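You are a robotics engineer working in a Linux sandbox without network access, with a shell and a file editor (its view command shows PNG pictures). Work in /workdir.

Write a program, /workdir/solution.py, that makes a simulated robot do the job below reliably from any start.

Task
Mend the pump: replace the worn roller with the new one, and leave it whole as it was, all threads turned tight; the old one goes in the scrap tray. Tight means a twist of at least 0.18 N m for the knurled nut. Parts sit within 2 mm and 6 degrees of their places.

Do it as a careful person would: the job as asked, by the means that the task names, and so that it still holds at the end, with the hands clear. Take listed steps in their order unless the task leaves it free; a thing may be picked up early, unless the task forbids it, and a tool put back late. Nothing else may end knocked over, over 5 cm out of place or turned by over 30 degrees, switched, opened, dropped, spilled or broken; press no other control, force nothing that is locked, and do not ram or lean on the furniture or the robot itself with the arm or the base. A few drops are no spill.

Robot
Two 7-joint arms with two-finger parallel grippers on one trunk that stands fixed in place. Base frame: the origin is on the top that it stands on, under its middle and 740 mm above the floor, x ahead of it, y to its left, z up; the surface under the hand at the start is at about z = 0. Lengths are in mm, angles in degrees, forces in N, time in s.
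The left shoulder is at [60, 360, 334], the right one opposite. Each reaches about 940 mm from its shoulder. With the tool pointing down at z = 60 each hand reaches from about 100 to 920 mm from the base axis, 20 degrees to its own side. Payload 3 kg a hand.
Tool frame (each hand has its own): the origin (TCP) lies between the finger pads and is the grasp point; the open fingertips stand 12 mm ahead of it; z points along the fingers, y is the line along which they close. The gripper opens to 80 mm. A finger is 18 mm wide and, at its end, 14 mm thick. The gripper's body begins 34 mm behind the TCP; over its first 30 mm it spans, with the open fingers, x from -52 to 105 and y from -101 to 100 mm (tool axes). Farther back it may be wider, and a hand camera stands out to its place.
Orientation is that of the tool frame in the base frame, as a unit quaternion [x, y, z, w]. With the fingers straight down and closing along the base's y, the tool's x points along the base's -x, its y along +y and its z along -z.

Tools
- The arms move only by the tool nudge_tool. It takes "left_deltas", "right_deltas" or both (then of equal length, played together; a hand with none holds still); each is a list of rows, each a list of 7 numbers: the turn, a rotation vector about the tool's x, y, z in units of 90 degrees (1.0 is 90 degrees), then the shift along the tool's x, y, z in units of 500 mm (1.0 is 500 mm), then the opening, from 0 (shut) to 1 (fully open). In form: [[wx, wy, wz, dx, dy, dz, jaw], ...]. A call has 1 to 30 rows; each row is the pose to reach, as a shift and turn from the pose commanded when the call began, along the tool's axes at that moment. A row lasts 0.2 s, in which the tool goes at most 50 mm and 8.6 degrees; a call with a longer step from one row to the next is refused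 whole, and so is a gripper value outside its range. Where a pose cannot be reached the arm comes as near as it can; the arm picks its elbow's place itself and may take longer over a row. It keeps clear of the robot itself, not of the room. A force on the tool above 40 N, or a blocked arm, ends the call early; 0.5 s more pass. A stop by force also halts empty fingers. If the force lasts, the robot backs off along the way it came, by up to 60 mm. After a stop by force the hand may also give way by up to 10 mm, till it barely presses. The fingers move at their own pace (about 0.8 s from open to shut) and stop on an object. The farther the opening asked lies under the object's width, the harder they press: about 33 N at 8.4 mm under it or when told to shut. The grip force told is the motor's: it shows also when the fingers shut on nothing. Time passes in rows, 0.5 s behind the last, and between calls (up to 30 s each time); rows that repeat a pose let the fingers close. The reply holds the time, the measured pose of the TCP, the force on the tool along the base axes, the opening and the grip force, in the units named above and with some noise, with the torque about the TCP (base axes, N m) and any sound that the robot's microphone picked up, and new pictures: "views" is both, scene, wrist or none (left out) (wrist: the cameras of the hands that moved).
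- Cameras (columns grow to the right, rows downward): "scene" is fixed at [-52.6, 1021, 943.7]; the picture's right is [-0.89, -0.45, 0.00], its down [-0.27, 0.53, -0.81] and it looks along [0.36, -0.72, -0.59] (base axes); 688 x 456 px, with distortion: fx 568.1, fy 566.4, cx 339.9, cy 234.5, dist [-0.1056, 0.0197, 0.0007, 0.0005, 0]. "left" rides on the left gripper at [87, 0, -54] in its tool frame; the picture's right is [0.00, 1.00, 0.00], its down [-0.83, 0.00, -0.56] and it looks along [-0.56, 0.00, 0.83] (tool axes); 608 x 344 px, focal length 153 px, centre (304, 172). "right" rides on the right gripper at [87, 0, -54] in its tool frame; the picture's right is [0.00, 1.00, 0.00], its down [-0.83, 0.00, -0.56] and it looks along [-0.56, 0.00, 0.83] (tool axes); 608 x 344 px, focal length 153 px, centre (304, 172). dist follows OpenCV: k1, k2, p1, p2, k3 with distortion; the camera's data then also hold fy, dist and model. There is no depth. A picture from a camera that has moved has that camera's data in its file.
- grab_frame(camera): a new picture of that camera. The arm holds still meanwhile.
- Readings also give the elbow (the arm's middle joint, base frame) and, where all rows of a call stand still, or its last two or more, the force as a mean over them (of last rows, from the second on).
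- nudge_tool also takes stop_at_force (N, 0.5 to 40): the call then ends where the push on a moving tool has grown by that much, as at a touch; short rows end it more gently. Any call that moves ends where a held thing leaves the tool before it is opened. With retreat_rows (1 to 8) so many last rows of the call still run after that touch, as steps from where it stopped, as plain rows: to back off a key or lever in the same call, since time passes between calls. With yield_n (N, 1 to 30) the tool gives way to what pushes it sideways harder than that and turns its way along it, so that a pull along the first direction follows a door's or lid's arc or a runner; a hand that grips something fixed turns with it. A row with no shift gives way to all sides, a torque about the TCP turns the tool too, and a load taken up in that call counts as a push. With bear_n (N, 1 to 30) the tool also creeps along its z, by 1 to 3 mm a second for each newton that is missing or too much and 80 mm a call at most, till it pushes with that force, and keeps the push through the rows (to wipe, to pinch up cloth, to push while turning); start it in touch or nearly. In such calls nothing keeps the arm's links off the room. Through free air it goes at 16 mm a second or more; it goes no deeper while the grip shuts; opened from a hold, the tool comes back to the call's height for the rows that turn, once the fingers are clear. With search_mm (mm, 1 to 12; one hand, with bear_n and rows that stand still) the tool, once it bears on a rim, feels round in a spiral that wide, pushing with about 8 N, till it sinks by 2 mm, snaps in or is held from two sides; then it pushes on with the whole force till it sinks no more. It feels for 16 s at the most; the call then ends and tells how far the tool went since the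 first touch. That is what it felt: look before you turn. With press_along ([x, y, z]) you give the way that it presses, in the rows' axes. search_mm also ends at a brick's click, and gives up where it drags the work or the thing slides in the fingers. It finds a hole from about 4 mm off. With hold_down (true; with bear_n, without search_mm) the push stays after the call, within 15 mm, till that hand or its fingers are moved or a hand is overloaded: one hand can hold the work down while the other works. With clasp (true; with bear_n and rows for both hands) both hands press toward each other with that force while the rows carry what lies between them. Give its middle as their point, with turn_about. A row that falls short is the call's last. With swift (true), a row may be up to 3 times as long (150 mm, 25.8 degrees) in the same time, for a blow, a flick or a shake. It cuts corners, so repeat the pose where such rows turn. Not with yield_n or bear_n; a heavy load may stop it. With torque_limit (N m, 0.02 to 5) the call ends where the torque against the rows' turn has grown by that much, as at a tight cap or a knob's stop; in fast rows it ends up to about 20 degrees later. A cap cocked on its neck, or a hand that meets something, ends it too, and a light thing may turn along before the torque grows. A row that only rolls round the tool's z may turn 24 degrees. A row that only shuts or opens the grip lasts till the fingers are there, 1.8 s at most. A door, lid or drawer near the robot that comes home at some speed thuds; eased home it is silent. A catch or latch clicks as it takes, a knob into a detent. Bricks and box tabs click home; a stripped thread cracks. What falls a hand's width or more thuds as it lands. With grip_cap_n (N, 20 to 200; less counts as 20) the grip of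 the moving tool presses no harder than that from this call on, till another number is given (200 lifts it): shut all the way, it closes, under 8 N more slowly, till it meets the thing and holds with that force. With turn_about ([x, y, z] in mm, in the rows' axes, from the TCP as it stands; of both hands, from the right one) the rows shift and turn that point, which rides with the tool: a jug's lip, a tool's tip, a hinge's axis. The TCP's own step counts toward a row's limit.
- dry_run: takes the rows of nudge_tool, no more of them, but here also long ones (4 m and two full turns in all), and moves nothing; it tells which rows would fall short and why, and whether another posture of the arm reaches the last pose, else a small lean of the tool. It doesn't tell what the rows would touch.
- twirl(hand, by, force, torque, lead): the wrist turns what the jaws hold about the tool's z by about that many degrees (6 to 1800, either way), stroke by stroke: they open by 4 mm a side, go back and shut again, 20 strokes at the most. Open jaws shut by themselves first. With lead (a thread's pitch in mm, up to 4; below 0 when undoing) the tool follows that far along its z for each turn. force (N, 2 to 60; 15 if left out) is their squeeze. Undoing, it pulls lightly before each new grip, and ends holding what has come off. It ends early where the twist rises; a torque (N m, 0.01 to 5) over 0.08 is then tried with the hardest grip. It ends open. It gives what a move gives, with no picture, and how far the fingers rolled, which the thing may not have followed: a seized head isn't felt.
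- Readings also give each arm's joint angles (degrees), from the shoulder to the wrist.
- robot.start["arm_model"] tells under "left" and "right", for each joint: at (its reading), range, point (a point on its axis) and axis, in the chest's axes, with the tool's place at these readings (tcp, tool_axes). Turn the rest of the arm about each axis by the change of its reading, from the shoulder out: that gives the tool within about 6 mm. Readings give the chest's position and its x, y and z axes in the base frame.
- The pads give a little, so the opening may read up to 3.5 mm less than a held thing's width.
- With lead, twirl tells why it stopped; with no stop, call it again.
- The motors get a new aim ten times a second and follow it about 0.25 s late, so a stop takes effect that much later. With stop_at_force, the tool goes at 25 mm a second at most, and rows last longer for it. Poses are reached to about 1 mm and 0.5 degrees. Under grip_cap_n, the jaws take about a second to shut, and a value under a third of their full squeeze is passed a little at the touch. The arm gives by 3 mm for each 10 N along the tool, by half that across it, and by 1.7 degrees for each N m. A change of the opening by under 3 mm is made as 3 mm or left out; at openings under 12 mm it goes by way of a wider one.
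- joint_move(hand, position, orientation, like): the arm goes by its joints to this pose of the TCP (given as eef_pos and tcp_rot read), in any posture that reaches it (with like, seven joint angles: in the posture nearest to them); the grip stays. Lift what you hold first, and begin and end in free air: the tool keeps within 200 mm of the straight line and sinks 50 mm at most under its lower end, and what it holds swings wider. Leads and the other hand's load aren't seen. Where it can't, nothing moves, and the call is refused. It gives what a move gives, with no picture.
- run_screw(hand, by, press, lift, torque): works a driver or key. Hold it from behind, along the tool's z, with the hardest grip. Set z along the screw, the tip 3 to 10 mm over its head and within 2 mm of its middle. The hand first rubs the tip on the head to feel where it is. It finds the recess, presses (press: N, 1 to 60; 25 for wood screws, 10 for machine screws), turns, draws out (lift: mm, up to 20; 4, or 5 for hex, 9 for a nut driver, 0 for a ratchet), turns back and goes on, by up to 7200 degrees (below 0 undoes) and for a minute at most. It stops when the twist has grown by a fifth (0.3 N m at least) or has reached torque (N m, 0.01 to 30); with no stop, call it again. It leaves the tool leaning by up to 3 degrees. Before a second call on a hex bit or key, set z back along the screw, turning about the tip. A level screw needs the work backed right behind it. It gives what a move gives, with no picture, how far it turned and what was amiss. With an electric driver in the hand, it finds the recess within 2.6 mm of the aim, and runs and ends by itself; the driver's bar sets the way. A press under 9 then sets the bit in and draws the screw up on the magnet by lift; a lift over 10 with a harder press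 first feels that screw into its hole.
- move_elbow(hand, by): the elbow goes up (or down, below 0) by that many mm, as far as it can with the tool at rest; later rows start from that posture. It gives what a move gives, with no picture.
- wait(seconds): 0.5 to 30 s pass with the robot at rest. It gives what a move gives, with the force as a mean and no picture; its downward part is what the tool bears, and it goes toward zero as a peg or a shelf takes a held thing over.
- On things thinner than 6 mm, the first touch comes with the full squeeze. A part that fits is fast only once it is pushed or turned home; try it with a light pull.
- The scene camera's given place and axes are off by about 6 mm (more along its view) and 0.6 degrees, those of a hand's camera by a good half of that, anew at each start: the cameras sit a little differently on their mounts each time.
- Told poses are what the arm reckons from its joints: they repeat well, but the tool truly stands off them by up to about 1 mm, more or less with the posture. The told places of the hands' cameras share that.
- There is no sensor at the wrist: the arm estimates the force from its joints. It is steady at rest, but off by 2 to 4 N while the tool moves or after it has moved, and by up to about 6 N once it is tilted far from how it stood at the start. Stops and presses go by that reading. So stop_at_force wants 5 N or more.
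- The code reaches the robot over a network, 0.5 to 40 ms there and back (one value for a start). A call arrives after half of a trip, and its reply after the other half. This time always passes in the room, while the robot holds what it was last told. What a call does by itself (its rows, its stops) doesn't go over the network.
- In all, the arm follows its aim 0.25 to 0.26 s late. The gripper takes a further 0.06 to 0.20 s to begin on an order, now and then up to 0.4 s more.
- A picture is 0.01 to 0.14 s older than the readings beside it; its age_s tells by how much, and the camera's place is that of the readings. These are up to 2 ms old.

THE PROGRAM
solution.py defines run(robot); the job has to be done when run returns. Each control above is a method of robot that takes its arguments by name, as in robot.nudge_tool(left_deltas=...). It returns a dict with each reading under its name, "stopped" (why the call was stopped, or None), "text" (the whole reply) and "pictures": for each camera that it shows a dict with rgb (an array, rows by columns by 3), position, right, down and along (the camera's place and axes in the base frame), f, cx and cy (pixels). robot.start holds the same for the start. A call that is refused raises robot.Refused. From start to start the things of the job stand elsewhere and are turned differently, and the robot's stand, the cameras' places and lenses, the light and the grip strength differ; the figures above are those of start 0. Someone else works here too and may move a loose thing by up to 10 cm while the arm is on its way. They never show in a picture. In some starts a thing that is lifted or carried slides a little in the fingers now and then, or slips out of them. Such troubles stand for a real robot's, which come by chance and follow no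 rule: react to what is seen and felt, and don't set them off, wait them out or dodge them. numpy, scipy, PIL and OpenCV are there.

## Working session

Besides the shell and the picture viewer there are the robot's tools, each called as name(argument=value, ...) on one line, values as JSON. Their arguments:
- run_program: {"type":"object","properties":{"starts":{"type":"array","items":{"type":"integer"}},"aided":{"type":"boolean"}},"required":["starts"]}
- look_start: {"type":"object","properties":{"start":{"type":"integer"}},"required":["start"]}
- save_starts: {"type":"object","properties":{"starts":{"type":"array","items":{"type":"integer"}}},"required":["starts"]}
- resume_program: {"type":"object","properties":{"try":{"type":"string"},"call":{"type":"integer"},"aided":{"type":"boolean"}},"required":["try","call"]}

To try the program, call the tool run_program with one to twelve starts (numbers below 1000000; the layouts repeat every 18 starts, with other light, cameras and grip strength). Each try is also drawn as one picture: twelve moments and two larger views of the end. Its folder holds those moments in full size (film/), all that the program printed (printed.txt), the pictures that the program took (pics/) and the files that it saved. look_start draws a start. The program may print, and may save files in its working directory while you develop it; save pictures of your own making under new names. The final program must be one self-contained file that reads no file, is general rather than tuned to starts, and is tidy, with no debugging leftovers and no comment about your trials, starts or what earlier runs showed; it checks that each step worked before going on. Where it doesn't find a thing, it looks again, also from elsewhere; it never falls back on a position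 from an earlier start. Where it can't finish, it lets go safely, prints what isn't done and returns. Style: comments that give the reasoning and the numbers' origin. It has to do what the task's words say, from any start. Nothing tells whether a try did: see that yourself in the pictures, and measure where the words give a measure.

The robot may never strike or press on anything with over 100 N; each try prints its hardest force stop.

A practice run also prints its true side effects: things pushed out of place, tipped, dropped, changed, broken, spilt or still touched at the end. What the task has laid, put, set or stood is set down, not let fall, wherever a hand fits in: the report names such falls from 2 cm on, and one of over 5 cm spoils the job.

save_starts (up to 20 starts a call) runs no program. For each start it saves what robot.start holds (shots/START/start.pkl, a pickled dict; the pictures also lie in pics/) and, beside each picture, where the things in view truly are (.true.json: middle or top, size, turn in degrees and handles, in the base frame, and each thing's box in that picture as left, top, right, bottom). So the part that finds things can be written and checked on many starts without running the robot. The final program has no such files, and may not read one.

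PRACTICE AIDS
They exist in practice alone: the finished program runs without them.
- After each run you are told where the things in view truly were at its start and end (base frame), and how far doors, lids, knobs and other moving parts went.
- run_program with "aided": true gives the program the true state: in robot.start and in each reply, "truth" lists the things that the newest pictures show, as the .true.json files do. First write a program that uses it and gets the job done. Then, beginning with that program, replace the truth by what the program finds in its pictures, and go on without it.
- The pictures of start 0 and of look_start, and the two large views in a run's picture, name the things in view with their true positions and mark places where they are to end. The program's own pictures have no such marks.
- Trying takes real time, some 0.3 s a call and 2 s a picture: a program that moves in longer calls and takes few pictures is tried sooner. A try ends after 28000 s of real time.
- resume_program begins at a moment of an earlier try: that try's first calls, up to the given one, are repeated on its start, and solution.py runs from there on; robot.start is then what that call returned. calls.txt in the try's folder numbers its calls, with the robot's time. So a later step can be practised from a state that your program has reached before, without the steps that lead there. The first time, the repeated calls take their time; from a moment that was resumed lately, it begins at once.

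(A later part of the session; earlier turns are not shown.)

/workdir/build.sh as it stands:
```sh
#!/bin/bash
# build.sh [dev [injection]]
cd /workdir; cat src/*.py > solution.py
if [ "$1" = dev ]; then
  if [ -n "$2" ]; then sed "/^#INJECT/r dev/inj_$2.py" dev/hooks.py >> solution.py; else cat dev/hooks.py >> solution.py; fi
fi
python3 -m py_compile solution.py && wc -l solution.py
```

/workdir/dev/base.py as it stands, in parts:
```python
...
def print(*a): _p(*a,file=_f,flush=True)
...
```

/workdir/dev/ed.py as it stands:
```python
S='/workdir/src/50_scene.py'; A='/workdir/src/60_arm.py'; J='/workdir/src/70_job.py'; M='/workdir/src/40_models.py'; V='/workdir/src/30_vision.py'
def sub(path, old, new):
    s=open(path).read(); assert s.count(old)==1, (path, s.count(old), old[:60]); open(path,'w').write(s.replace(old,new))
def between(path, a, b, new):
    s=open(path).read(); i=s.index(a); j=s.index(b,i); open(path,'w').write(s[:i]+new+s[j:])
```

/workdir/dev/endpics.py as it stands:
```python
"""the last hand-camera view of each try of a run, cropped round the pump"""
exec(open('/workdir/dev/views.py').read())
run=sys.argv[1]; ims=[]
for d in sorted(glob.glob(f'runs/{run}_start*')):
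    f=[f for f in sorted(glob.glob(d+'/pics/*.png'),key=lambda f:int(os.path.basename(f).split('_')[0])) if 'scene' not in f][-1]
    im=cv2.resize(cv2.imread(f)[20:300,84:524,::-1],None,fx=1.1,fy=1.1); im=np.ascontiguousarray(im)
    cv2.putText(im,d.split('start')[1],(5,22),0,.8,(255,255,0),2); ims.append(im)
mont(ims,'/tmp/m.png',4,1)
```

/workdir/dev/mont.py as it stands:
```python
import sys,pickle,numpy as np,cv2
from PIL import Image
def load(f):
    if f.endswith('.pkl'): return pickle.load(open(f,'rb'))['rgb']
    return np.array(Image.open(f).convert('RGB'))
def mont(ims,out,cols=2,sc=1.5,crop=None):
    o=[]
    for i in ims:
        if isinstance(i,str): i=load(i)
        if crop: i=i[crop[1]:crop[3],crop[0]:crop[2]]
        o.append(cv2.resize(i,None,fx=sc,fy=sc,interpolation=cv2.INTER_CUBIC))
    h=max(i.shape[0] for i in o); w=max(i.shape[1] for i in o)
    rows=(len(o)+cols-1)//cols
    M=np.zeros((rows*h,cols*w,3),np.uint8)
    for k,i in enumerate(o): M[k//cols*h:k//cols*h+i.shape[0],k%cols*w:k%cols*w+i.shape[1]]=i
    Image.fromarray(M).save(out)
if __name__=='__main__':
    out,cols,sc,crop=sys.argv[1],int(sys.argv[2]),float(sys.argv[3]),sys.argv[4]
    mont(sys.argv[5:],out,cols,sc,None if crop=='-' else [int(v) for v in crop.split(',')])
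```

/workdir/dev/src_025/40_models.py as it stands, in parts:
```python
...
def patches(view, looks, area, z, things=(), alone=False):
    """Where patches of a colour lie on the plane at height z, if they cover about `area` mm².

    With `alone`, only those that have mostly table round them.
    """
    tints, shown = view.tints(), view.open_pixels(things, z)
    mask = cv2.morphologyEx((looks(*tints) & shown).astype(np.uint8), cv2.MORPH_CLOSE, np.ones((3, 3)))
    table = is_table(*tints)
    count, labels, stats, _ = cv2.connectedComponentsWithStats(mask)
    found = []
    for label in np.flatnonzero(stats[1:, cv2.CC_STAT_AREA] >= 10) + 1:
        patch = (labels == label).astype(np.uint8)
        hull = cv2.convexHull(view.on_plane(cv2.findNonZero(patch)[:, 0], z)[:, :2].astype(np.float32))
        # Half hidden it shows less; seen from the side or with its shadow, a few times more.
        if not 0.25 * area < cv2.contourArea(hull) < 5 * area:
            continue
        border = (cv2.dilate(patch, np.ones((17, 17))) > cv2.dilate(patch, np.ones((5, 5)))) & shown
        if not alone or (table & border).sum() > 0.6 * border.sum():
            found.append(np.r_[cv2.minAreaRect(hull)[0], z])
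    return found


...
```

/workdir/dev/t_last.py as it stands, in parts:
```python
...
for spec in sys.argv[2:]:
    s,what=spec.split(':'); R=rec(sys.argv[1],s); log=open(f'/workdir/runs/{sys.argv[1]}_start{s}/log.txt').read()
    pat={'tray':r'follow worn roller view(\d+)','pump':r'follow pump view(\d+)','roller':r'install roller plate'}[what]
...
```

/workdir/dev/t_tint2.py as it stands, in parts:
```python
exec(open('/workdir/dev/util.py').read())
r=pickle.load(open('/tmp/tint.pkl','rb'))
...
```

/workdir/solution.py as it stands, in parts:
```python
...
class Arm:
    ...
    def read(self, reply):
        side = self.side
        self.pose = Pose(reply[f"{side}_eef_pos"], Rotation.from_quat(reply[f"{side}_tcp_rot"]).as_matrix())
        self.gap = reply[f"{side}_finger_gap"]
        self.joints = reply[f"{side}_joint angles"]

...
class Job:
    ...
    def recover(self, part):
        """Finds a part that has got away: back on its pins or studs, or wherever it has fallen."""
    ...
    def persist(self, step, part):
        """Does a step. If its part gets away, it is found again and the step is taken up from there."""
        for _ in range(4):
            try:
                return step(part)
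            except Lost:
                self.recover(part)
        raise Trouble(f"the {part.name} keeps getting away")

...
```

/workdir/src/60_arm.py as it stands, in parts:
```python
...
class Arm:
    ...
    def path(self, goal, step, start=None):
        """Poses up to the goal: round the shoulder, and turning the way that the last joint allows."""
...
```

```bash
cd /workdir && for s in 154 160; do echo == $s; n=$(grep '!! Lost' runs/025_start$s/log.txt | awk '{print $1}'); awk -v n=$n '$1>=n-1' runs/025_start$s/log.txt | grep -v " \. \|follow pump\|follow scrap\|approach\|release\|bring" | head -42 | sed -E 's/ +/ /g' | cut -c1-150; done
```

```text
== 154
204 333.8 !! Lost the knurled nut 2 slipped out of the fingers
204 333.8 recover knurled nut 2
208 339.9 = search knurled nut 2 view208 True [201.5 10.2 12.5 y35.8 t90.0] 482,163,0/t0:0.00 479,163,7/t54:0.28 471,159,13/t90:0.00 484,163,18/t180:0
208 339.9 put_by knurled nut 2
208 339.9 pick_up knurled nut 2 [338.3 129.2 117. ]
213 348.2 = follow knurled nut 2 view213 ([197.5 11.7 12.5 y36.1 t90.0] 0.47)
213 348.2 = search knurled nut 2 view213 True [193.5 22.5 18.0 y-70.0 t180.0] 36,24,0/t0:0.12 50,19,7/t54:0.27 26,23,13/t90:0.14 41,26,18/t180:0.12 19
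218 355.7 = follow knurled nut 2 view218 ([193.1 22.1 18.0 y-70.0 t180.0] 0.85)
218 355.7 = search knurled nut 2 view218 False [193.1 22.1 18.0 y-70.0 t180.0] 486,29,0/t0:0.18 483,45,7/t54:0.18 488,49,13/t90:0.14 491,37,18/t180:0.
218 355.7 = follow knurled nut 1 view218 ([260.1 -61.0 0.0 y-89.7 t0.0] 0.97)
220 363.7 = follow knurled nut 2 view220 ([193.0 23.0 18.0 y-69.9 t180.0] 0.71)
220 363.7 = search knurled nut 2 view220 False [193.0 23.0 18.0 y-69.9 t180.0] 261,-60,0/t0:0.76 265,-56,7/t54:0.42 264,-51,13/t90:0.50 262,-60,18/t18
220 363.7 close_on knurled nut 2 [193.0 23.0 17.0 y-84.9 t158.0]
223 369.6 = close_on True
224 371.1 set_aside knurled nut 2 right [338.3 129.2 117. ]
224 371.1 free_spot knurled nut 2 right [338.3 129.2 117. ] ()
224 371.1 = free_spot [460.7 -280.5 16.6 y-33.7 t130.0]
230 385.1 = measure_hold view230 knurled nut 2 grip-point [ 6.5 0. 14.5] axis [21.8 0. 53. ] yaw 14.9 0.00
230 385.1 lay_down knurled nut 2 [460.7 -280.5 16.6 y-33.7 t130.0]
236 397.6 = follow knurled nut 2 view236 ([458.9 -276.3 12.5 y-130.2 t90.0] 0.24)
236 397.6 = search knurled nut 2 view236 False [460.0 -280.0 12.5 y-123.7 t90.0] 456,-288,0/t0:0.38 464,-295,7/t54:0.53 469,-295,13/t90:0.42 460,-292,
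236 397.6 recover knurled nut 2
240 404.6 = search knurled nut 2 view240 True [452.3 -284.9 12.5 y-132.5 t90.0] 547,-507,0/t0:0.34 541,-506,7/t54:0.39 549,-495,13/t90:0.35 551,-511,1
240 404.6 = lay_down True
240 404.6 pick_up knurled nut 2 [338.3 129.2 117. ]
245 411.4 = follow knurled nut 2 view245 ([452.4 -283.7 12.5 y-132.3 t90.0] 0.97)
245 411.4 = search knurled nut 2 view245 False [452.4 -283.7 12.5 y-132.3 t90.0] 344,-519,0/t0:0.00 356,-516,7/t54:0.00 361,-511,13/t90:0.12 343,-517,
247 418.9 = follow knurled nut 2 view247 ([451.6 -283.0 12.5 y-132.4 t90.0] 1.00)
247 418.9 = search knurled nut 2 view247 False [451.6 -283.0 12.5 y-132.4 t90.0] 462,-292,0/t0:0.58 452,-294,7/t54:0.67 452,-283,13/t90:1.00 455,-286,
247 418.9 close_on knurled nut 2 [460.4 -291.1 17.0 y-42.4 t158.0]
250 424.7 = close_on True
251 426.2 set_aside knurled nut 2 right [338.3 129.2 117. ]
251 426.2 free_spot knurled nut 2 right [338.3 129.2 117. ] ()
251 426.2 = free_spot [380.5 -180.5 15.4 y134.4 t130.0]
256 435.5 = measure_hold view256 knurled nut 2 grip-point [ 6.3 -0. 2.5] axis [ 53.1 -0.1 -21.5] yaw -89.9 0.83
256 435.5 lay_down knurled nut 2 [380.5 -180.5 15.4 y134.4 t130.0]
262 448.4 = follow knurled nut 2 view262 ([385.7 -180.6 0.0 y44.3 t0.0] 0.95)
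262 448.4 = search knurled nut 2 view262 False [385.7 -180.6 0.0 y44.3 t0.0] 349,68,0/t0:0.15 358,76,7/t54:0.20 348,64,13/t90:0.16 346,84,18/t180:0.21
262 448.4 = lay_down True
262 448.4 pick_up knurled nut 2 [338.3 129.2 117. ]
268 458.4 = follow knurled nut 2 view268 ([385.0 -180.6 0.0 y44.3 t0.0] 1.00)
270 464.0 = follow knurled nut 2 view270 ([385.1 -180.4 0.0 y44.3 t0.0] 1.00)
== 160
112 173.5 !! Lost the knurled nut 1 slipped out of the fingers
112 173.5 recover knurled nut 1
116 180.4 = search knurled nut 1 view116 True [353.0 -326.4 12.5 y8.5 t90.0] 254,-265,0/t0:0.26 272,-261,7/t54:0.64 264,-255,13/t90:0.38 262,-271,18/t
116 180.4 put_by knurled nut 1
116 180.4 pick_up knurled nut 1 [295.5 36.3 117.3]
121 186.3 = follow knurled nut 1 view121 ([351.5 -326.7 12.5 y-1.8 t90.0] 0.67)
121 186.3 = search knurled nut 1 view121 True [346.1 -306.7 12.5 y-148.4 t90.0] 254,-276,0/t0:0.23 270,-279,7/t54:0.38 250,-278,13/t90:0.27 262,-276,1
126 194.5 = follow knurled nut 1 view126 ([345.1 -305.7 12.5 y-148.1 t90.0] 0.81)
128 200.1 = follow knurled nut 1 view128 ([345.1 -305.2 12.5 y-148.4 t90.0] 1.00)
128 200.1 = search knurled nut 1 view128 False [345.1 -305.2 12.5 y-148.4 t90.0] 351,-314,0/t0:0.78 356,-307,7/t54:0.75 345,-305,13/t90:1.00 349,-310,
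128 200.1 close_on knurled nut 1 [351.3 -315.4 17.0 y-58.4 t180.0]
130 204.8 = close_on True
131 206.3 set_aside knurled nut 1 left [295.5 36.3 117.3]
131 206.3 free_spot knurled nut 1 left [295.5 36.3 117.3] ()
131 206.3 = free_spot [419.3 395.9 17.1 y-98.7 t130.0]
137 218.6 = measure_hold view137 knurled nut 1 grip-point [5.1 0. 4.6] axis [57.3 0.3 0.1] yaw -90.2 0.51
137 218.6 lay_down knurled nut 1 [419.3 395.9 17.1 y-98.7 t130.0]
143 231.4 = follow knurled nut 1 view143 ([419.5 402.0 6.5 y166.2 t54.0] 0.97)
143 231.4 = search knurled nut 1 view143 False [419.5 402.0 6.5 y166.2 t54.0] 151,356,0/t0:0.15 161,361,7/t54:0.22 143,350,13/t90:0.26 149,361,18/t180
143 231.4 = lay_down True
143 231.4 pick_up knurled nut 1 [295.5 36.3 117.3]
149 239.6 = follow knurled nut 1 view149 ([419.6 401.7 6.5 y167.1 t54.0] 0.98)
151 245.2 = follow knurled nut 1 view151 ([418.7 400.8 6.5 y168.3 t54.0] 0.80)
151 245.2 = search knurled nut 1 view151 False [418.7 400.8 6.5 y168.3 t54.0] 417,395,0/t0:0.48 419,401,7/t54:0.80 420,406,13/t90:0.66 420,402,18/t180
151 245.2 close_on knurled nut 1 [416.7 391.3 17.0 y-101.7 t158.0]
154 250.1 = close_on True
155 251.6 set_aside knurled nut 1 left [295.5 36.3 117.3]
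155 251.6 free_spot knurled nut 1 left [295.5 36.3 117.3] ()
155 251.6 = free_spot [322.6 -241.0 13.5 y158.4 t147.8]
161 263.2 = measure_hold view161 knurled nut 1 grip-point [ 4.2 -0. -1.5] axis [ 30.5 -0.1 -48.5] yaw -90.3 1.00
161 263.2 lay_down knurled nut 1 [322.6 -241.0 13.5 y158.4 t147.8]
167 275.7 = follow knurled nut 1 view167 ([317.8 -239.5 -0.0 y68.7 t0.0] 0.90)
167 275.7 = search knurled nut 1 view167 False [317.8 -239.5 -0.0 y68.7 t0.0] 264,-137,0/t0:0.18 264,-149,7/t54:0.35 269,-144,13/t90:0.17 265,-131,18/
167 275.7 = lay_down True
167 275.7 pick_up knurled nut 1 [295.5 36.3 117.3]
173 285.8 = follow knurled nut 1 view173 ([317.5 -239.8 -0.0 y68.7 t0.0] 1.00)
175 291.5 = follow knurled nut 1 view175 ([317.6 -239.7 -0.0 y68.7 t0.0] 0.97)
175 291.5 = search knurled nut 1 view175 False [317.6 -239.7 -0.0 y68.7 t0.0] 283,-136,0/t0:0.06 275,-131,7/t54:0.10 314,-139,13/t90:0.08 284,-135,18/
175 291.5 close_on knurled nut 1 [317.6 -239.7 17.0 y53.7 t180.0]
177 296.4 = close_on True
178 297.9 set_aside knurled nut 1 left [295.5 36.3 117.3]
178 297.9 free_spot knurled nut 1 left [295.5 36.3 117.3] ()
```

```bash
cd /workdir && export OMP_NUM_THREADS=1; python3 - <<'E'
exec(open('dev/ed.py').read())
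sub(J,'''            except Lost:
                self.recover(part)
''','''            except Lost as loss:
                print(f"Searching, since {loss}.")
                self.recover(part)
''')
E
./build.sh; awk 'length>120' solution.py; grep -n -i "open(\|pickle\|debug\|truth\|trial\|start [0-9]\|earlier\|print(" solution.py
python3 - <<'E'
import ast,re,collections
s=open('/workdir/solution.py').read(); t=ast.parse(s)
names=[n.name for n in ast.walk(t) if isinstance(n,(ast.FunctionDef,ast.ClassDef))]+[x.id for n in t.body if isinstance(n,ast.Assign) for x in ast.walk(n.targets[0]) if isinstance(x,ast.Name)]
c=collections.Counter(re.findall(r'\w+',s)); print('unused',[n for n in names if c[n]<2 and not n.startswith('__')])
for f in ast.walk(t):
    if isinstance(f,ast.FunctionDef):
        st={x.id for x in ast.walk(f) if isinstance(x,ast.Name) and isinstance(x.ctx,ast.Store)}|{a.arg for a in f.args.args}; ld={x.id for x in ast.walk(f) if isinstance(x,ast.Name) and isinstance(x.ctx,ast.Load)}
        u=st-ld-{'_','self'}
        if u: print(f.name,u)
E
python3 dev/t_room.py | cut -c1-70; grep -n "#" solution.py | grep -v -- "-----" | sed -E 's/^([0-9]+):.*# /\1 /' | cut -c1-140
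```

```text
1778 solution.py
1584:                print(f"The {part.name} fell into the tray, and lies too near its wall to be stood up.")
1749:                print(f"Searching, since {loss}.")
1777:        print(f"Stopped: {trouble}. Not done: {'; '.join(step[0] for step in steps)}.")
unused ['run']
is_table {'light'}
is_white {'light'}
is_red {'light'}
is_brass {'light'}
is_brown {'light'}
patches {'count'}
6 base 18 room 18 direct 25 regrasp 0 none 0 []
7 base 18 room 23 direct 25 regrasp 0 none 0 []
8 base 15 room 24 direct 24 regrasp 1 none 0 []
9 base 20 room 20 direct 25 regrasp 0 none 0 []
10 base -120 room 15 direct 4 regrasp 13 none 8 [[203.0, 288.0], [222.
11 base 20 room 26 direct 24 regrasp 1 none 0 []
12 base 20 room 20 direct 12 regrasp 13 none 0 []
13 base 18 room 21 direct 21 regrasp 4 none 0 []
14 base 20 room 25 direct 25 regrasp 0 none 0 []
15 base 18 room 21 direct 19 regrasp 6 none 0 []
16 base 1 room 6 direct 21 regrasp 4 none 0 []
17 base 19 room 24 direct 23 regrasp 2 none 0 []
0 base 20 room 38 direct 25 regrasp 0 none 0 []
1 base 20 room 50 direct 22 regrasp 3 none 0 []
2 base 20 room 37 direct 25 regrasp 0 none 0 []
3 base -12 room 20 direct 3 regrasp 22 none 0 []
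4 base 20 room 70 direct 25 regrasp 0 none 0 []
5 base 19 room 19 direct 25 regrasp 0 none 0 []
128 Colour directions in which the inside of an outline exceeds its outside.
129 Differences of channels ignore shading; ANY takes every kind of step.
395 A near edge beats a stronger one at the end of the search.
400 Steps under 6 grey levels are grain; from 30 on an edge counts fully.
405 a thing that stands level: x, y and yaw are open
406 the same where its yaw does not show
407 a hand camera's mounting error, as the task gives it
434 Gauss-Newton with Cauchy weights; neighbouring samples share their errors,
435 so each counts as good to about a pixel against the spreads.
455 Sizes are the pump's own, measured on pictures of it. The pump's frame has its origin on
456 the table under the rotor, x along the bridge, and the label and worn roller towards -y.
457 A part's frame has its origin at the foot of its axis.
504 The leaflet's card, with its foot along y and x up its face. It leans back by 27 degrees.
509 What each thing looks like next to the table, from the (light, green, warm) tints.
550 Half hidden it shows less; seen from the side or with its shadow, a few times more.
623 The pump looks much the same from behind.
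630 Of the turns that look alike, keep the one nearest to how it stood.
638 The hand can pitch this far before the camera, or the back of the gripper, meets the table.
670 how far over its seat it is while mounted
671 whether it may lie tipped
672 the distance of the nearest view that told how it lies
673 its pose in the tool frame while it is in the fingers
715 The corners of the fingertips are 15 mm from the TCP.
729 The rollers are held at their very top: any lower, the gripper's body would meet the studs.
738 The pump stands level, but the arm's own errors make it seem a little raised or tilted.
742 The robot's own parts on the table: the arms' pedestals, and the foot, bracket and pole of the post between them.
758 A view from across the table can misplace the pump by 6 mm, more than a close one can take up.
790 From afar an upturned part can pass for an upright one, so only as near a view may judge that anew.
795 the white roller is told from other white by the table round it
837 Right beside the fingers or a known thing, a pixel may still show that.
863 The table's far edge fits its foot too, but no more of it.
900 From the robot's arm model: the links' lengths, the angles by which their offsets bend them,
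901 and the wrist's place behind the TCP and beside the tool's axis, and its size.
904 With the tool pointing down the elbow meets its stops at 300 and 807 mm from the shoulder. The last
905 joint turns 164 degrees either way from its middle at -45. Plans leave some of both unused.
908 N; the parts are all metal or solid plastic
976 The sixth joint ends at -33, and pointing the tool back at the shoulder takes from it.
996 A leaning hand passes under the top of what is tall, and would meet its side.
1001 The wrist is a ball, which dips when the hand leans toward the shoulder.
1122 a part hangs up to 25 mm under the TCP, and the nuts' tops are at 135
1123 a move by the joints may sink by 50
1124 the leaflet is 265 tall
1125 what is higher than the pump
1126 N m; 0.18 is asked for, and the fingers slip on the knurl at about 0.35
1127 mm from a nut's seat to the end of its thread, and for each turn
1128 Places to look down from, for the left arm; the right one takes their mirror images.
1246 It was found with the camera's error still in, which is worth up to 10 mm and a degree.
1299 it bounces and rolls
1320 Each degree moves the wrist by 2.3 mm at the ends of a stroke; from 15 on the camera would meet the pump.
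1386 The cost is the tilt that it keeps, beyond what the best grasp would leave.
1404 The errors of sight and of the arm come to 4 mm either way, and the hand stops at a touch.
1418 Each change of arms, and each handing over by way of the table, is one more chance to lose it.
1434 A last look with the fingertips just short of it.
1452 it is only set down again, and looked at then
1490 The wall behind the table, and the shoulders, are given a wide berth.
1552 Someone may have put something there since the table was mapped.
1604 The fingers pass between the two good rollers and the hose only when they close along x.
1626 If it has started on, or a new aim has not helped, the hand feels its way further.
1635 for a fresh grip
1693 A pull of 8 N tells whether it is off, and does not lift the pump.
1710 The arm's own friction can feign a stop, so only three in a row at the seat count.
1714 A new grip can turn the nut back a little, so the last turn goes on till the fingers slip.
```

```bash
cd /workdir && sed -i 's/    count, labels, stats, _ = cv2.connectedComponentsWithStats/    _, labels, stats, _ = cv2.connectedComponentsWithStats/' src/40_models.py && ./build.sh && cp -r src dev/src_026 && md5sum solution.py; tail -15 solution.py
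```

```text
1778 solution.py
01f8021c4860dbf330d978dc62c8f586  solution.py
            self.rise(HIGH)
            arm.circle(90 * arm.sign)


def run(robot):
    job = Job(robot)
    steps = job.steps()
    try:
        job.survey()
        while steps:
            job.persist(*steps[0][1:])
            del steps[0]
    except Trouble as trouble:
        print(f"Stopped: {trouble}. Not done: {'; '.join(step[0] for step in steps)}.")
    job.withdraw()
```

run_program(starts=[186,187,188,189,190,191,192,193,194,195,196,197])

```text
start 186: the program ran to its end; ended at 909 s after 586 calls; force stops 0; side effects: none; picture: runs/026_start186/film.png
truly, at the start (base frame, mm): media pump middle [283.0, 170.0, 65.0], turned -32.0 degrees; roller middle [307.0, 169.0, 89.0], turned -32.0 degrees; roller middle [272.0, 191.0, 89.0], turned -32.0 degrees; roller middle [265.0, 6.0, 13.0], turned 132.0 degrees; roller plate middle [280.0, 165.0, 116.0], turned -32.0 degrees; bearing bridge middle [283.0, 170.0, 121.0], turned -32.0 degrees; knurled nut middle [227.0, 205.0, 126.0], turned -32.0 degrees; knurled nut middle [339.0, 135.0, 126.0], turned -32.0 degrees; worn roller middle [270.0, 150.0, 89.0], turned -32.0 degrees; scrap tray top [325.0, -133.0, 4.0], turned 173.0 degrees; leaflet middle [565.0, 182.0, 133.0], turned -102.0 degrees
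truly, at the end (base frame, mm): media pump middle [283.0, 169.0, 65.0], turned -32.0 degrees; roller middle [307.0, 169.0, 89.0], turned -32.0 degrees; roller middle [272.0, 191.0, 89.0], turned -32.0 degrees; roller middle [270.0, 149.0, 89.0], turned 123.0 degrees; roller plate middle [280.0, 164.0, 116.0], turned -32.0 degrees; bearing bridge middle [283.0, 170.0, 121.0], turned -32.0 degrees; knurled nut middle [227.0, 205.0, 126.0], turned -178.0 degrees; knurled nut middle [339.0, 134.0, 126.0], turned 122.0 degrees; worn roller middle [325.0, -134.0, 17.0], turned -4.0 degrees; scrap tray top [325.0, -133.0, 4.0], turned 173.0 degrees

start 187: the program ran to its end; ended at 943 s after 605 calls; force stops 0; side effects: none; picture: runs/026_start187/film.png
truly, at the start (base frame, mm): media pump middle [209.0, 55.0, 65.0], turned -94.0 degrees; roller middle [439.0, 191.0, 13.0], turned 145.0 degrees; roller plate middle [203.0, 55.0, 116.0], turned -94.0 degrees; bearing bridge middle [209.0, 55.0, 121.0], turned -94.0 degrees; knurled nut middle [213.0, 121.0, 126.0], turned -94.0 degrees; knurled nut middle [205.0, -11.0, 126.0], turned -94.0 degrees; worn roller middle [185.0, 56.0, 89.0], turned -94.0 degrees; scrap tray top [379.0, -40.0, 4.0], turned -34.0 degrees; leaflet middle [610.0, 147.0, 133.0], turned -90.0 degrees; scrap tray middle [379.0, -40.0, 15.0], turned -34.0 degrees
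truly, at the end (base frame, mm): media pump middle [209.0, 55.0, 65.0], turned -94.0 degrees; roller middle [185.0, 56.0, 89.0], turned -178.0 degrees; roller plate middle [203.0, 56.0, 116.0], turned -94.0 degrees; bearing bridge middle [209.0, 55.0, 121.0], turned -94.0 degrees; knurled nut middle [213.0, 121.0, 126.0], turned 42.0 degrees; knurled nut middle [205.0, -11.0, 126.0], turned 41.0 degrees; worn roller middle [377.0, -41.0, 17.0], turned 120.0 degrees; scrap tray top [379.0, -40.0, 4.0], turned -34.0 degrees

start 188: the program ran to its end; ended at 940 s after 598 calls; force stops 0; side effects: none; picture: runs/026_start188/film.png
truly, at the start (base frame, mm): media pump middle [357.0, 19.0, 65.0], turned -76.0 degrees; roller middle [373.0, 2.0, 89.0], turned -76.0 degrees; roller middle [364.0, 42.0, 89.0], turned -76.0 degrees; roller middle [215.0, -4.0, 13.0], turned 109.0 degrees; roller plate middle [351.0, 18.0, 116.0], turned -76.0 degrees; bearing bridge middle [357.0, 19.0, 121.0], turned -76.0 degrees; knurled nut middle [341.0, 83.0, 126.0], turned -76.0 degrees; knurled nut middle [372.0, -45.0, 126.0], turned -76.0 degrees; worn roller middle [333.0, 14.0, 89.0], turned -76.0 degrees; scrap tray top [350.0, -240.0, 4.0], turned -90.0 degrees; leaflet middle [605.0, -32.0, 133.0], turned -92.0 degrees
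truly, at the end (base frame, mm): media pump middle [357.0, 20.0, 65.0], turned -76.0 degrees; roller middle [373.0, 2.0, 89.0], turned -76.0 degrees; roller middle [363.0, 43.0, 89.0], turned -76.0 degrees; roller middle [333.0, 14.0, 89.0], turned 106.0 degrees; roller plate middle [351.0, 18.0, 116.0], turned -77.0 degrees; bearing bridge middle [357.0, 19.0, 121.0], turned -77.0 degrees; knurled nut middle [341.0, 84.0, 126.0], turned 43.0 degrees; knurled nut middle [372.0, -45.0, 126.0], turned 60.0 degrees; worn roller middle [352.0, -240.0, 17.0], turned -66.0 degrees; scrap tray top [350.0, -240.0, 4.0], turned -90.0 degrees

start 189: the program ran to its end; ended at 865 s after 552 calls; force stops 0; side effects: none; picture: runs/026_start189/film.png
truly, at the start (base frame, mm): media pump middle [157.0, -69.0, 65.0], turned -105.0 degrees; roller middle [403.0, 99.0, 13.0], turned 161.0 degrees; roller plate middle [151.0, -68.0, 116.0], turned -105.0 degrees; bearing bridge middle [157.0, -69.0, 121.0], turned -105.0 degrees; knurled nut middle [175.0, -6.0, 126.0], turned -105.0 degrees; knurled nut middle [140.0, -133.0, 126.0], turned -105.0 degrees; worn roller middle [134.0, -63.0, 89.0], turned -105.0 degrees; scrap tray top [393.0, 2.0, 4.0], turned 154.0 degrees; leaflet middle [603.0, 130.0, 133.0], turned -89.0 degrees; scrap tray middle [393.0, 2.0, 15.0], turned 154.0 degrees
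truly, at the end (base frame, mm): media pump middle [157.0, -69.0, 65.0], turned -105.0 degrees; roller middle [163.0, -92.0, 89.0], turned -105.0 degrees; roller middle [174.0, -52.0, 89.0], turned -105.0 degrees; roller middle [134.0, -63.0, 89.0], turned 55.0 degrees; roller plate middle [151.0, -67.0, 116.0], turned -105.0 degrees; bearing bridge middle [157.0, -69.0, 121.0], turned -105.0 degrees; knurled nut middle [174.0, -5.0, 126.0], turned 21.0 degrees; knurled nut middle [140.0, -133.0, 126.0], turned 22.0 degrees; worn roller middle [393.0, 3.0, 17.0], turned -1.0 degrees; scrap tray top [393.0, 2.0, 4.0], turned 154.0 degrees

start 190: the program ran to its end; ended at 928 s after 589 calls; force stops 0; side effects: none; picture: runs/026_start190/film.png
truly, at the start (base frame, mm): media pump middle [336.0, 194.0, 65.0], turned -88.0 degrees; roller middle [184.0, 199.0, 13.0], turned 45.0 degrees; roller plate middle [330.0, 193.0, 116.0], turned -88.0 degrees; bearing bridge middle [336.0, 194.0, 121.0], turned -88.0 degrees; knurled nut middle [335.0, 259.0, 126.0], turned -88.0 degrees; knurled nut middle [338.0, 128.0, 126.0], turned -88.0 degrees; worn roller middle [312.0, 193.0, 89.0], turned -88.0 degrees; scrap tray top [400.0, -40.0, 4.0], turned -90.0 degrees; leaflet middle [587.0, 185.0, 133.0], turned -86.0 degrees; scrap tray middle [400.0, -40.0, 15.0], turned -90.0 degrees
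truly, at the end (base frame, mm): media pump middle [336.0, 193.0, 65.0], turned -88.0 degrees; roller middle [312.0, 193.0, 89.0], turned 70.0 degrees; roller plate middle [330.0, 193.0, 116.0], turned -88.0 degrees; bearing bridge middle [336.0, 194.0, 121.0], turned -89.0 degrees; knurled nut middle [334.0, 259.0, 126.0], turned 41.0 degrees; knurled nut middle [338.0, 127.0, 126.0], turned 59.0 degrees; worn roller middle [398.0, -41.0, 17.0], turned 118.0 degrees; scrap tray top [400.0, -40.0, 4.0], turned -90.0 degrees

start 191: the program ran to its end; ended at 976 s after 633 calls; force stops 0; side effects: none; picture: runs/026_start191/film.png
truly, at the start (base frame, mm): media pump middle [255.0, 75.0, 65.0], turned -115.0 degrees; roller middle [257.0, 51.0, 89.0], turned -115.0 degrees; roller middle [275.0, 89.0, 89.0], turned -115.0 degrees; roller middle [253.0, -124.0, 13.0], turned -140.0 degrees; roller plate middle [250.0, 78.0, 116.0], turned -115.0 degrees; bearing bridge middle [255.0, 75.0, 121.0], turned -115.0 degrees; knurled nut middle [283.0, 135.0, 126.0], turned -115.0 degrees; knurled nut middle [227.0, 16.0, 126.0], turned -115.0 degrees; worn roller middle [233.0, 86.0, 89.0], turned -115.0 degrees; scrap tray top [400.0, -190.0, 4.0], turned -90.0 degrees; leaflet middle [567.0, 120.0, 133.0], turned -70.0 degrees; scrap tray middle [400.0, -190.0, 15.0], turned -90.0 degrees
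truly, at the end (base frame, mm): media pump middle [255.0, 75.0, 65.0], turned -115.0 degrees; roller middle [257.0, 51.0, 89.0], turned -115.0 degrees; roller middle [275.0, 89.0, 89.0], turned -115.0 degrees; roller middle [233.0, 86.0, 89.0], turned -48.0 degrees; roller plate middle [250.0, 78.0, 116.0], turned -115.0 degrees; bearing bridge middle [255.0, 76.0, 121.0], turned -114.0 degrees; knurled nut middle [283.0, 135.0, 126.0], turned 17.0 degrees; knurled nut middle [227.0, 15.0, 126.0], turned -2.0 degrees; worn roller middle [398.0, -191.0, 17.0], turned 101.0 degrees; scrap tray top [400.0, -190.0, 4.0], turned -90.0 degrees

start 192: the program ran to its end; ended at 883 s after 567 calls; force stops 0; side effects: none; picture: runs/026_start192/film.png
truly, at the start (base frame, mm): media pump middle [299.0, 28.0, 65.0], turned -108.0 degrees; roller middle [317.0, 44.0, 89.0], turned -108.0 degrees; roller middle [223.0, -153.0, 13.0], turned -15.0 degrees; roller plate middle [293.0, 30.0, 116.0], turned -108.0 degrees; bearing bridge middle [299.0, 28.0, 121.0], turned -108.0 degrees; knurled nut middle [320.0, 91.0, 126.0], turned -108.0 degrees; knurled nut middle [278.0, -34.0, 126.0], turned -108.0 degrees; worn roller middle [276.0, 36.0, 89.0], turned -108.0 degrees; scrap tray top [350.0, -190.0, 4.0], turned -90.0 degrees; leaflet middle [578.0, 15.0, 133.0], turned -100.0 degrees
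truly, at the end (base frame, mm): media pump middle [299.0, 29.0, 65.0], turned -108.0 degrees; roller middle [317.0, 44.0, 89.0], turned -108.0 degrees; roller middle [276.0, 36.0, 89.0], turned 100.0 degrees; roller plate middle [294.0, 31.0, 116.0], turned -108.0 degrees; bearing bridge middle [299.0, 29.0, 121.0], turned -109.0 degrees; knurled nut middle [278.0, -34.0, 126.0], turned 27.0 degrees; worn roller middle [353.0, -191.0, 17.0], turned 73.0 degrees; scrap tray top [350.0, -190.0, 4.0], turned -90.0 degrees

start 193: the program ran to its end; ended at 1002 s after 641 calls; force stops 0; side effects: none; picture: runs/026_start193/film.png
truly, at the start (base frame, mm): media pump middle [307.0, 122.0, 65.0], turned -97.0 degrees; roller middle [316.0, 100.0, 89.0], turned -97.0 degrees; roller middle [174.0, 0.0, 13.0], turned 176.0 degrees; roller plate middle [301.0, 123.0, 116.0], turned -97.0 degrees; bearing bridge middle [307.0, 122.0, 121.0], turned -97.0 degrees; knurled nut middle [315.0, 187.0, 126.0], turned -97.0 degrees; knurled nut middle [299.0, 56.0, 126.0], turned -97.0 degrees; worn roller middle [283.0, 125.0, 89.0], turned -97.0 degrees; scrap tray top [228.0, -158.0, 4.0], turned 130.0 degrees; leaflet middle [577.0, 10.0, 133.0], turned -90.0 degrees
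truly, at the end (base frame, mm): media pump middle [307.0, 122.0, 65.0], turned -97.0 degrees; roller middle [316.0, 100.0, 89.0], turned -97.0 degrees; roller middle [322.0, 141.0, 89.0], turned -97.0 degrees; roller middle [284.0, 125.0, 89.0], turned -35.0 degrees; roller plate middle [301.0, 123.0, 116.0], turned -97.0 degrees; bearing bridge middle [307.0, 123.0, 121.0], turned -97.0 degrees; knurled nut middle [315.0, 187.0, 126.0], turned 8.0 degrees; knurled nut middle [299.0, 56.0, 126.0], turned 79.0 degrees; worn roller middle [228.0, -157.0, 17.0], turned 153.0 degrees; scrap tray top [228.0, -158.0, 4.0], turned 130.0 degrees

start 194: the program ran to its end; ended at 1123 s after 665 calls; force stops 0; side effects: none; picture: runs/026_start194/film.png
truly, at the start (base frame, mm): media pump middle [356.0, 342.0, 65.0], turned -74.0 degrees; roller middle [373.0, 325.0, 89.0], turned -74.0 degrees; roller middle [362.0, 365.0, 89.0], turned -74.0 degrees; roller middle [389.0, 4.0, 13.0], turned 85.0 degrees; roller plate middle [350.0, 340.0, 116.0], turned -74.0 degrees; bearing bridge middle [356.0, 342.0, 121.0], turned -74.0 degrees; knurled nut middle [338.0, 405.0, 126.0], turned -74.0 degrees; knurled nut middle [374.0, 278.0, 126.0], turned -74.0 degrees; worn roller middle [333.0, 335.0, 89.0], turned -74.0 degrees; scrap tray top [269.0, 96.0, 4.0], turned 169.0 degrees; leaflet middle [620.0, 252.0, 133.0], turned -74.0 degrees; scrap tray middle [269.0, 96.0, 15.0], turned 169.0 degrees
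truly, at the end (base frame, mm): media pump middle [355.0, 341.0, 65.0], turned -74.0 degrees; roller middle [373.0, 325.0, 89.0], turned -74.0 degrees; roller middle [361.0, 365.0, 89.0], turned -74.0 degrees; roller middle [333.0, 335.0, 89.0], turned -175.0 degrees; roller plate middle [350.0, 339.0, 116.0], turned -74.0 degrees; bearing bridge middle [355.0, 342.0, 121.0], turned -74.0 degrees; knurled nut middle [337.0, 405.0, 126.0], turned -13.0 degrees; knurled nut middle [373.0, 278.0, 126.0], turned 58.0 degrees; worn roller middle [268.0, 94.0, 17.0], turned -174.0 degrees; scrap tray top [269.0, 96.0, 4.0], turned 169.0 degrees

start 195: the program ran to its end; ended at 953 s after 612 calls; force stops 0; side effects: none; picture: runs/026_start195/film.png
truly, at the start (base frame, mm): media pump middle [276.0, 173.0, 65.0], turned -151.0 degrees; roller middle [264.0, 153.0, 89.0], turned -151.0 degrees; roller middle [300.0, 173.0, 89.0], turned -151.0 degrees; roller middle [154.0, 21.0, 13.0], turned 49.0 degrees; roller plate middle [273.0, 179.0, 116.0], turned -151.0 degrees; bearing bridge middle [276.0, 173.0, 121.0], turned -151.0 degrees; knurled nut middle [334.0, 205.0, 126.0], turned -151.0 degrees; knurled nut middle [218.0, 142.0, 126.0], turned -151.0 degrees; worn roller middle [265.0, 194.0, 89.0], turned -151.0 degrees; scrap tray top [283.0, -124.0, 4.0], turned -13.0 degrees; leaflet middle [583.0, 181.0, 133.0], turned -101.0 degrees
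truly, at the end (base frame, mm): media pump middle [277.0, 172.0, 65.0], turned -151.0 degrees; roller middle [264.0, 152.0, 89.0], turned -151.0 degrees; roller middle [301.0, 172.0, 89.0], turned -151.0 degrees; roller middle [266.0, 193.0, 89.0], turned -22.0 degrees; roller plate middle [274.0, 177.0, 116.0], turned -151.0 degrees; bearing bridge middle [278.0, 173.0, 121.0], turned -152.0 degrees; knurled nut middle [335.0, 204.0, 126.0], turned -15.0 degrees; knurled nut middle [219.0, 141.0, 126.0], turned -16.0 degrees; worn roller middle [283.0, -125.0, 17.0], turned -179.0 degrees; scrap tray top [283.0, -124.0, 4.0], turned -13.0 degrees

start 196: the program ran to its end; ended at 896 s after 578 calls; force stops 0; side effects: none; picture: runs/026_start196/film.png
truly, at the start (base frame, mm): media pump middle [280.0, -27.0, 65.0], turned -103.0 degrees; roller plate middle [274.0, -26.0, 116.0], turned -103.0 degrees; bearing bridge middle [280.0, -27.0, 121.0], turned -103.0 degrees; knurled nut middle [295.0, 37.0, 126.0], turned -103.0 degrees; knurled nut middle [265.0, -92.0, 126.0], turned -103.0 degrees; worn roller middle [257.0, -22.0, 89.0], turned -103.0 degrees; leaflet middle [526.0, 17.0, 133.0], turned -85.0 degrees
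truly, at the end (base frame, mm): media pump middle [280.0, -27.0, 65.0], turned -104.0 degrees; roller middle [287.0, -50.0, 89.0], turned -103.0 degrees; roller middle [296.0, -10.0, 89.0], turned -104.0 degrees; roller middle [257.0, -22.0, 89.0], turned 143.0 degrees; roller plate middle [275.0, -26.0, 116.0], turned -104.0 degrees; bearing bridge middle [280.0, -28.0, 121.0], turned -103.0 degrees; knurled nut middle [295.0, 37.0, 126.0], turned 33.0 degrees; knurled nut middle [264.0, -92.0, 126.0], turned 27.0 degrees; worn roller middle [210.0, -262.0, 17.0], turned -47.0 degrees; scrap tray top [189.0, -272.0, 4.0], turned -179.0 degrees

start 197: the program ran to its end; ended at 1055 s after 651 calls; force stops 0; side effects: none; picture: runs/026_start197/film.png
truly, at the start (base frame, mm): media pump middle [193.0, 17.0, 65.0], turned -63.0 degrees; roller middle [213.0, 4.0, 89.0], turned -63.0 degrees; roller middle [278.0, -162.0, 13.0], turned 155.0 degrees; roller plate middle [188.0, 14.0, 116.0], turned -63.0 degrees; bearing bridge middle [193.0, 17.0, 121.0], turned -63.0 degrees; knurled nut middle [163.0, 76.0, 126.0], turned -63.0 degrees; knurled nut middle [224.0, -41.0, 126.0], turned -63.0 degrees; worn roller middle [172.0, 6.0, 89.0], turned -63.0 degrees; scrap tray top [404.0, 90.0, 4.0], turned 128.0 degrees; leaflet middle [643.0, -2.0, 133.0], turned -84.0 degrees; scrap tray middle [404.0, 90.0, 15.0], turned 128.0 degrees
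truly, at the end (base frame, mm): media pump middle [193.0, 17.0, 65.0], turned -63.0 degrees; roller middle [214.0, 4.0, 89.0], turned -63.0 degrees; roller middle [194.0, 41.0, 89.0], turned -63.0 degrees; roller plate middle [189.0, 15.0, 116.0], turned -63.0 degrees; bearing bridge middle [194.0, 17.0, 121.0], turned -63.0 degrees; knurled nut middle [163.0, 76.0, 126.0], turned 59.0 degrees; knurled nut middle [224.0, -41.0, 126.0], turned 29.0 degrees; worn roller middle [403.0, 87.0, 17.0], turned 143.0 degrees; scrap tray top [404.0, 90.0, 4.0], turned 128.0 degrees
```

```bash
cd /workdir && export OMP_NUM_THREADS=1; for d in runs/026_*; do echo $d $(cat $d/printed.txt); done; ls runs/026_start192 runs/026_start192/film; tail -22 runs/026_start192/calls.txt | cut -c1-260
```

```text
runs/026_start186
runs/026_start187
runs/026_start188
runs/026_start189
runs/026_start190
runs/026_start191
runs/026_start192
runs/026_start193
runs/026_start194
runs/026_start195
runs/026_start196
runs/026_start197
runs/026_start192:
calls.txt
film
film.png
pics
printed.txt
solution.py

runs/026_start192/film:
00_0s.png
01_37s.png
02_72s.png
03_108s.png
04_156s.png
05_216s.png
06_272s.png
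07_375s.png
08_520s.png
09_650s.png
10_760s.png
11_883s.png
546 855.5 s nudge_tool
547 856.6 s nudge_tool
548 858.5 s nudge_tool
549 859.8 s nudge_tool
550 860.8 s nudge_tool
551 861.9 s nudge_tool
552 862.6 s nudge_tool
553 863.9 s nudge_tool
554 864.9 s nudge_tool
555 866.0 s nudge_tool
556 866.9 s nudge_tool
557 868.2 s nudge_tool
558 869.7 s nudge_tool
559 871.0 s nudge_tool
560 872.4 s nudge_tool
561 873.3 s nudge_tool
562 873.3 s grab_frame
563 874.5 s nudge_tool
564 876.0 s nudge_tool
565 878.3 s joint_move
566 880.5 s joint_move
567 882.6 s joint_move
```

View /workdir/runs/026_start192/film.png

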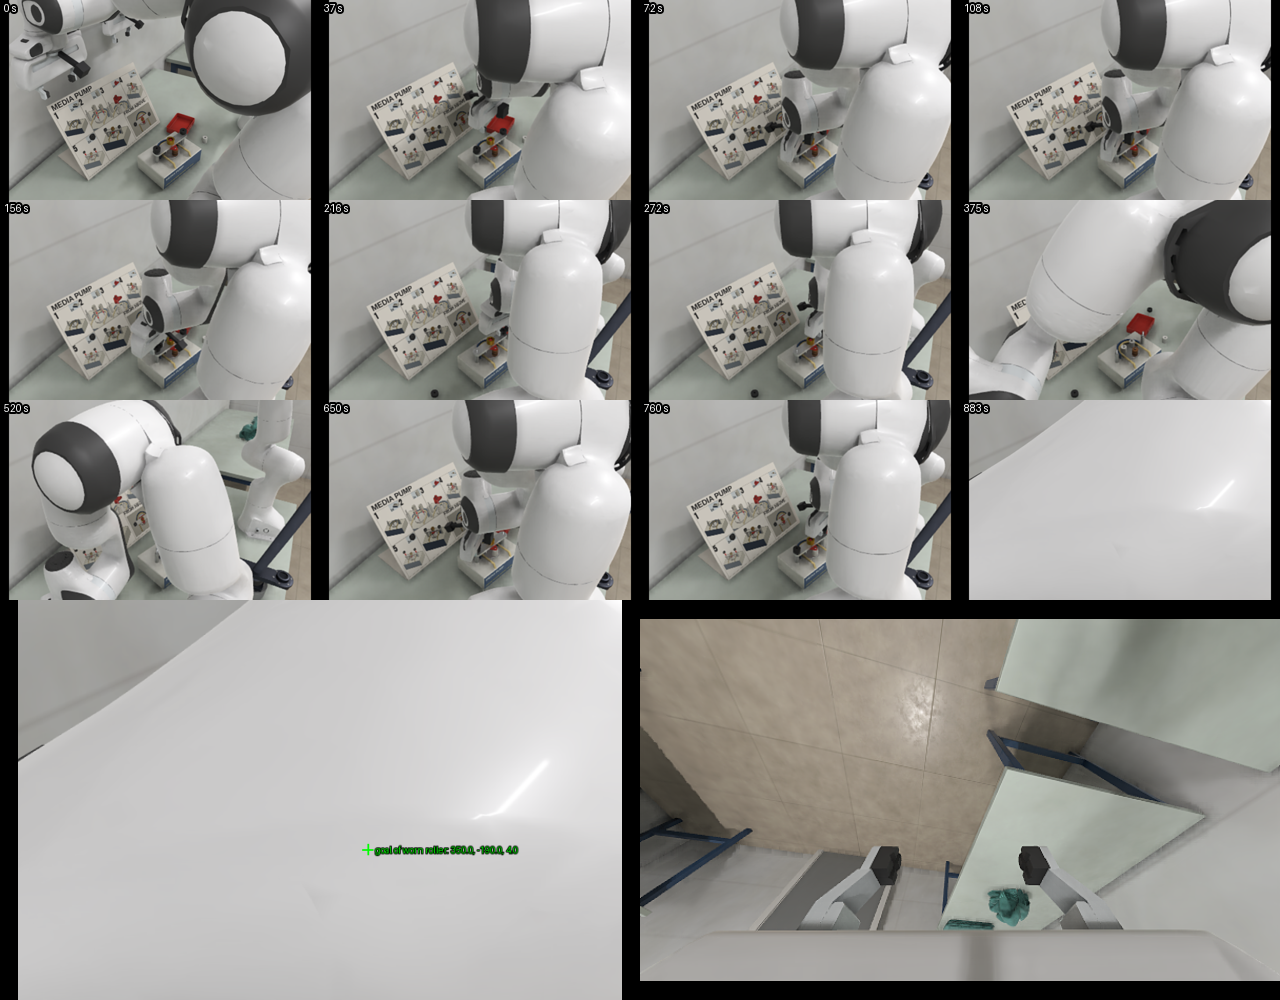

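```bash
cd /workdir && export OMP_NUM_THREADS=1; cat > dev/lastpics.py <<'E'
"""lastpics.py RUN START:k ... = the k-th last hand pictures"""
exec(open('/workdir/dev/util.py').read())
ims=[]
for spec in sys.argv[2:]:
    s,k=spec.split(':'); d=f'runs/{sys.argv[1]}_start{s}'
    f=[f for f in sorted(glob.glob(d+'/pics/*.png'),key=lambda f:int(os.path.basename(f).split('_')[0])) if 'scene' not in f][-int(k)]
    im=np.ascontiguousarray(cv2.resize(cv2.imread(f)[0:300,104:504,::-1],None,fx=1.4,fy=1.4,interpolation=cv2.INTER_CUBIC))
    cv2.putText(im,f'{s} {os.path.basename(f)}',(5,22),0,.7,(255,255,0),2); ims.append(im)
mont(ims,'/tmp/m.png',3,1)
E
python3 dev/lastpics.py 026 192:2 192:5 192:7 197:1 197:2 197:21
```

```text
(no output)
```

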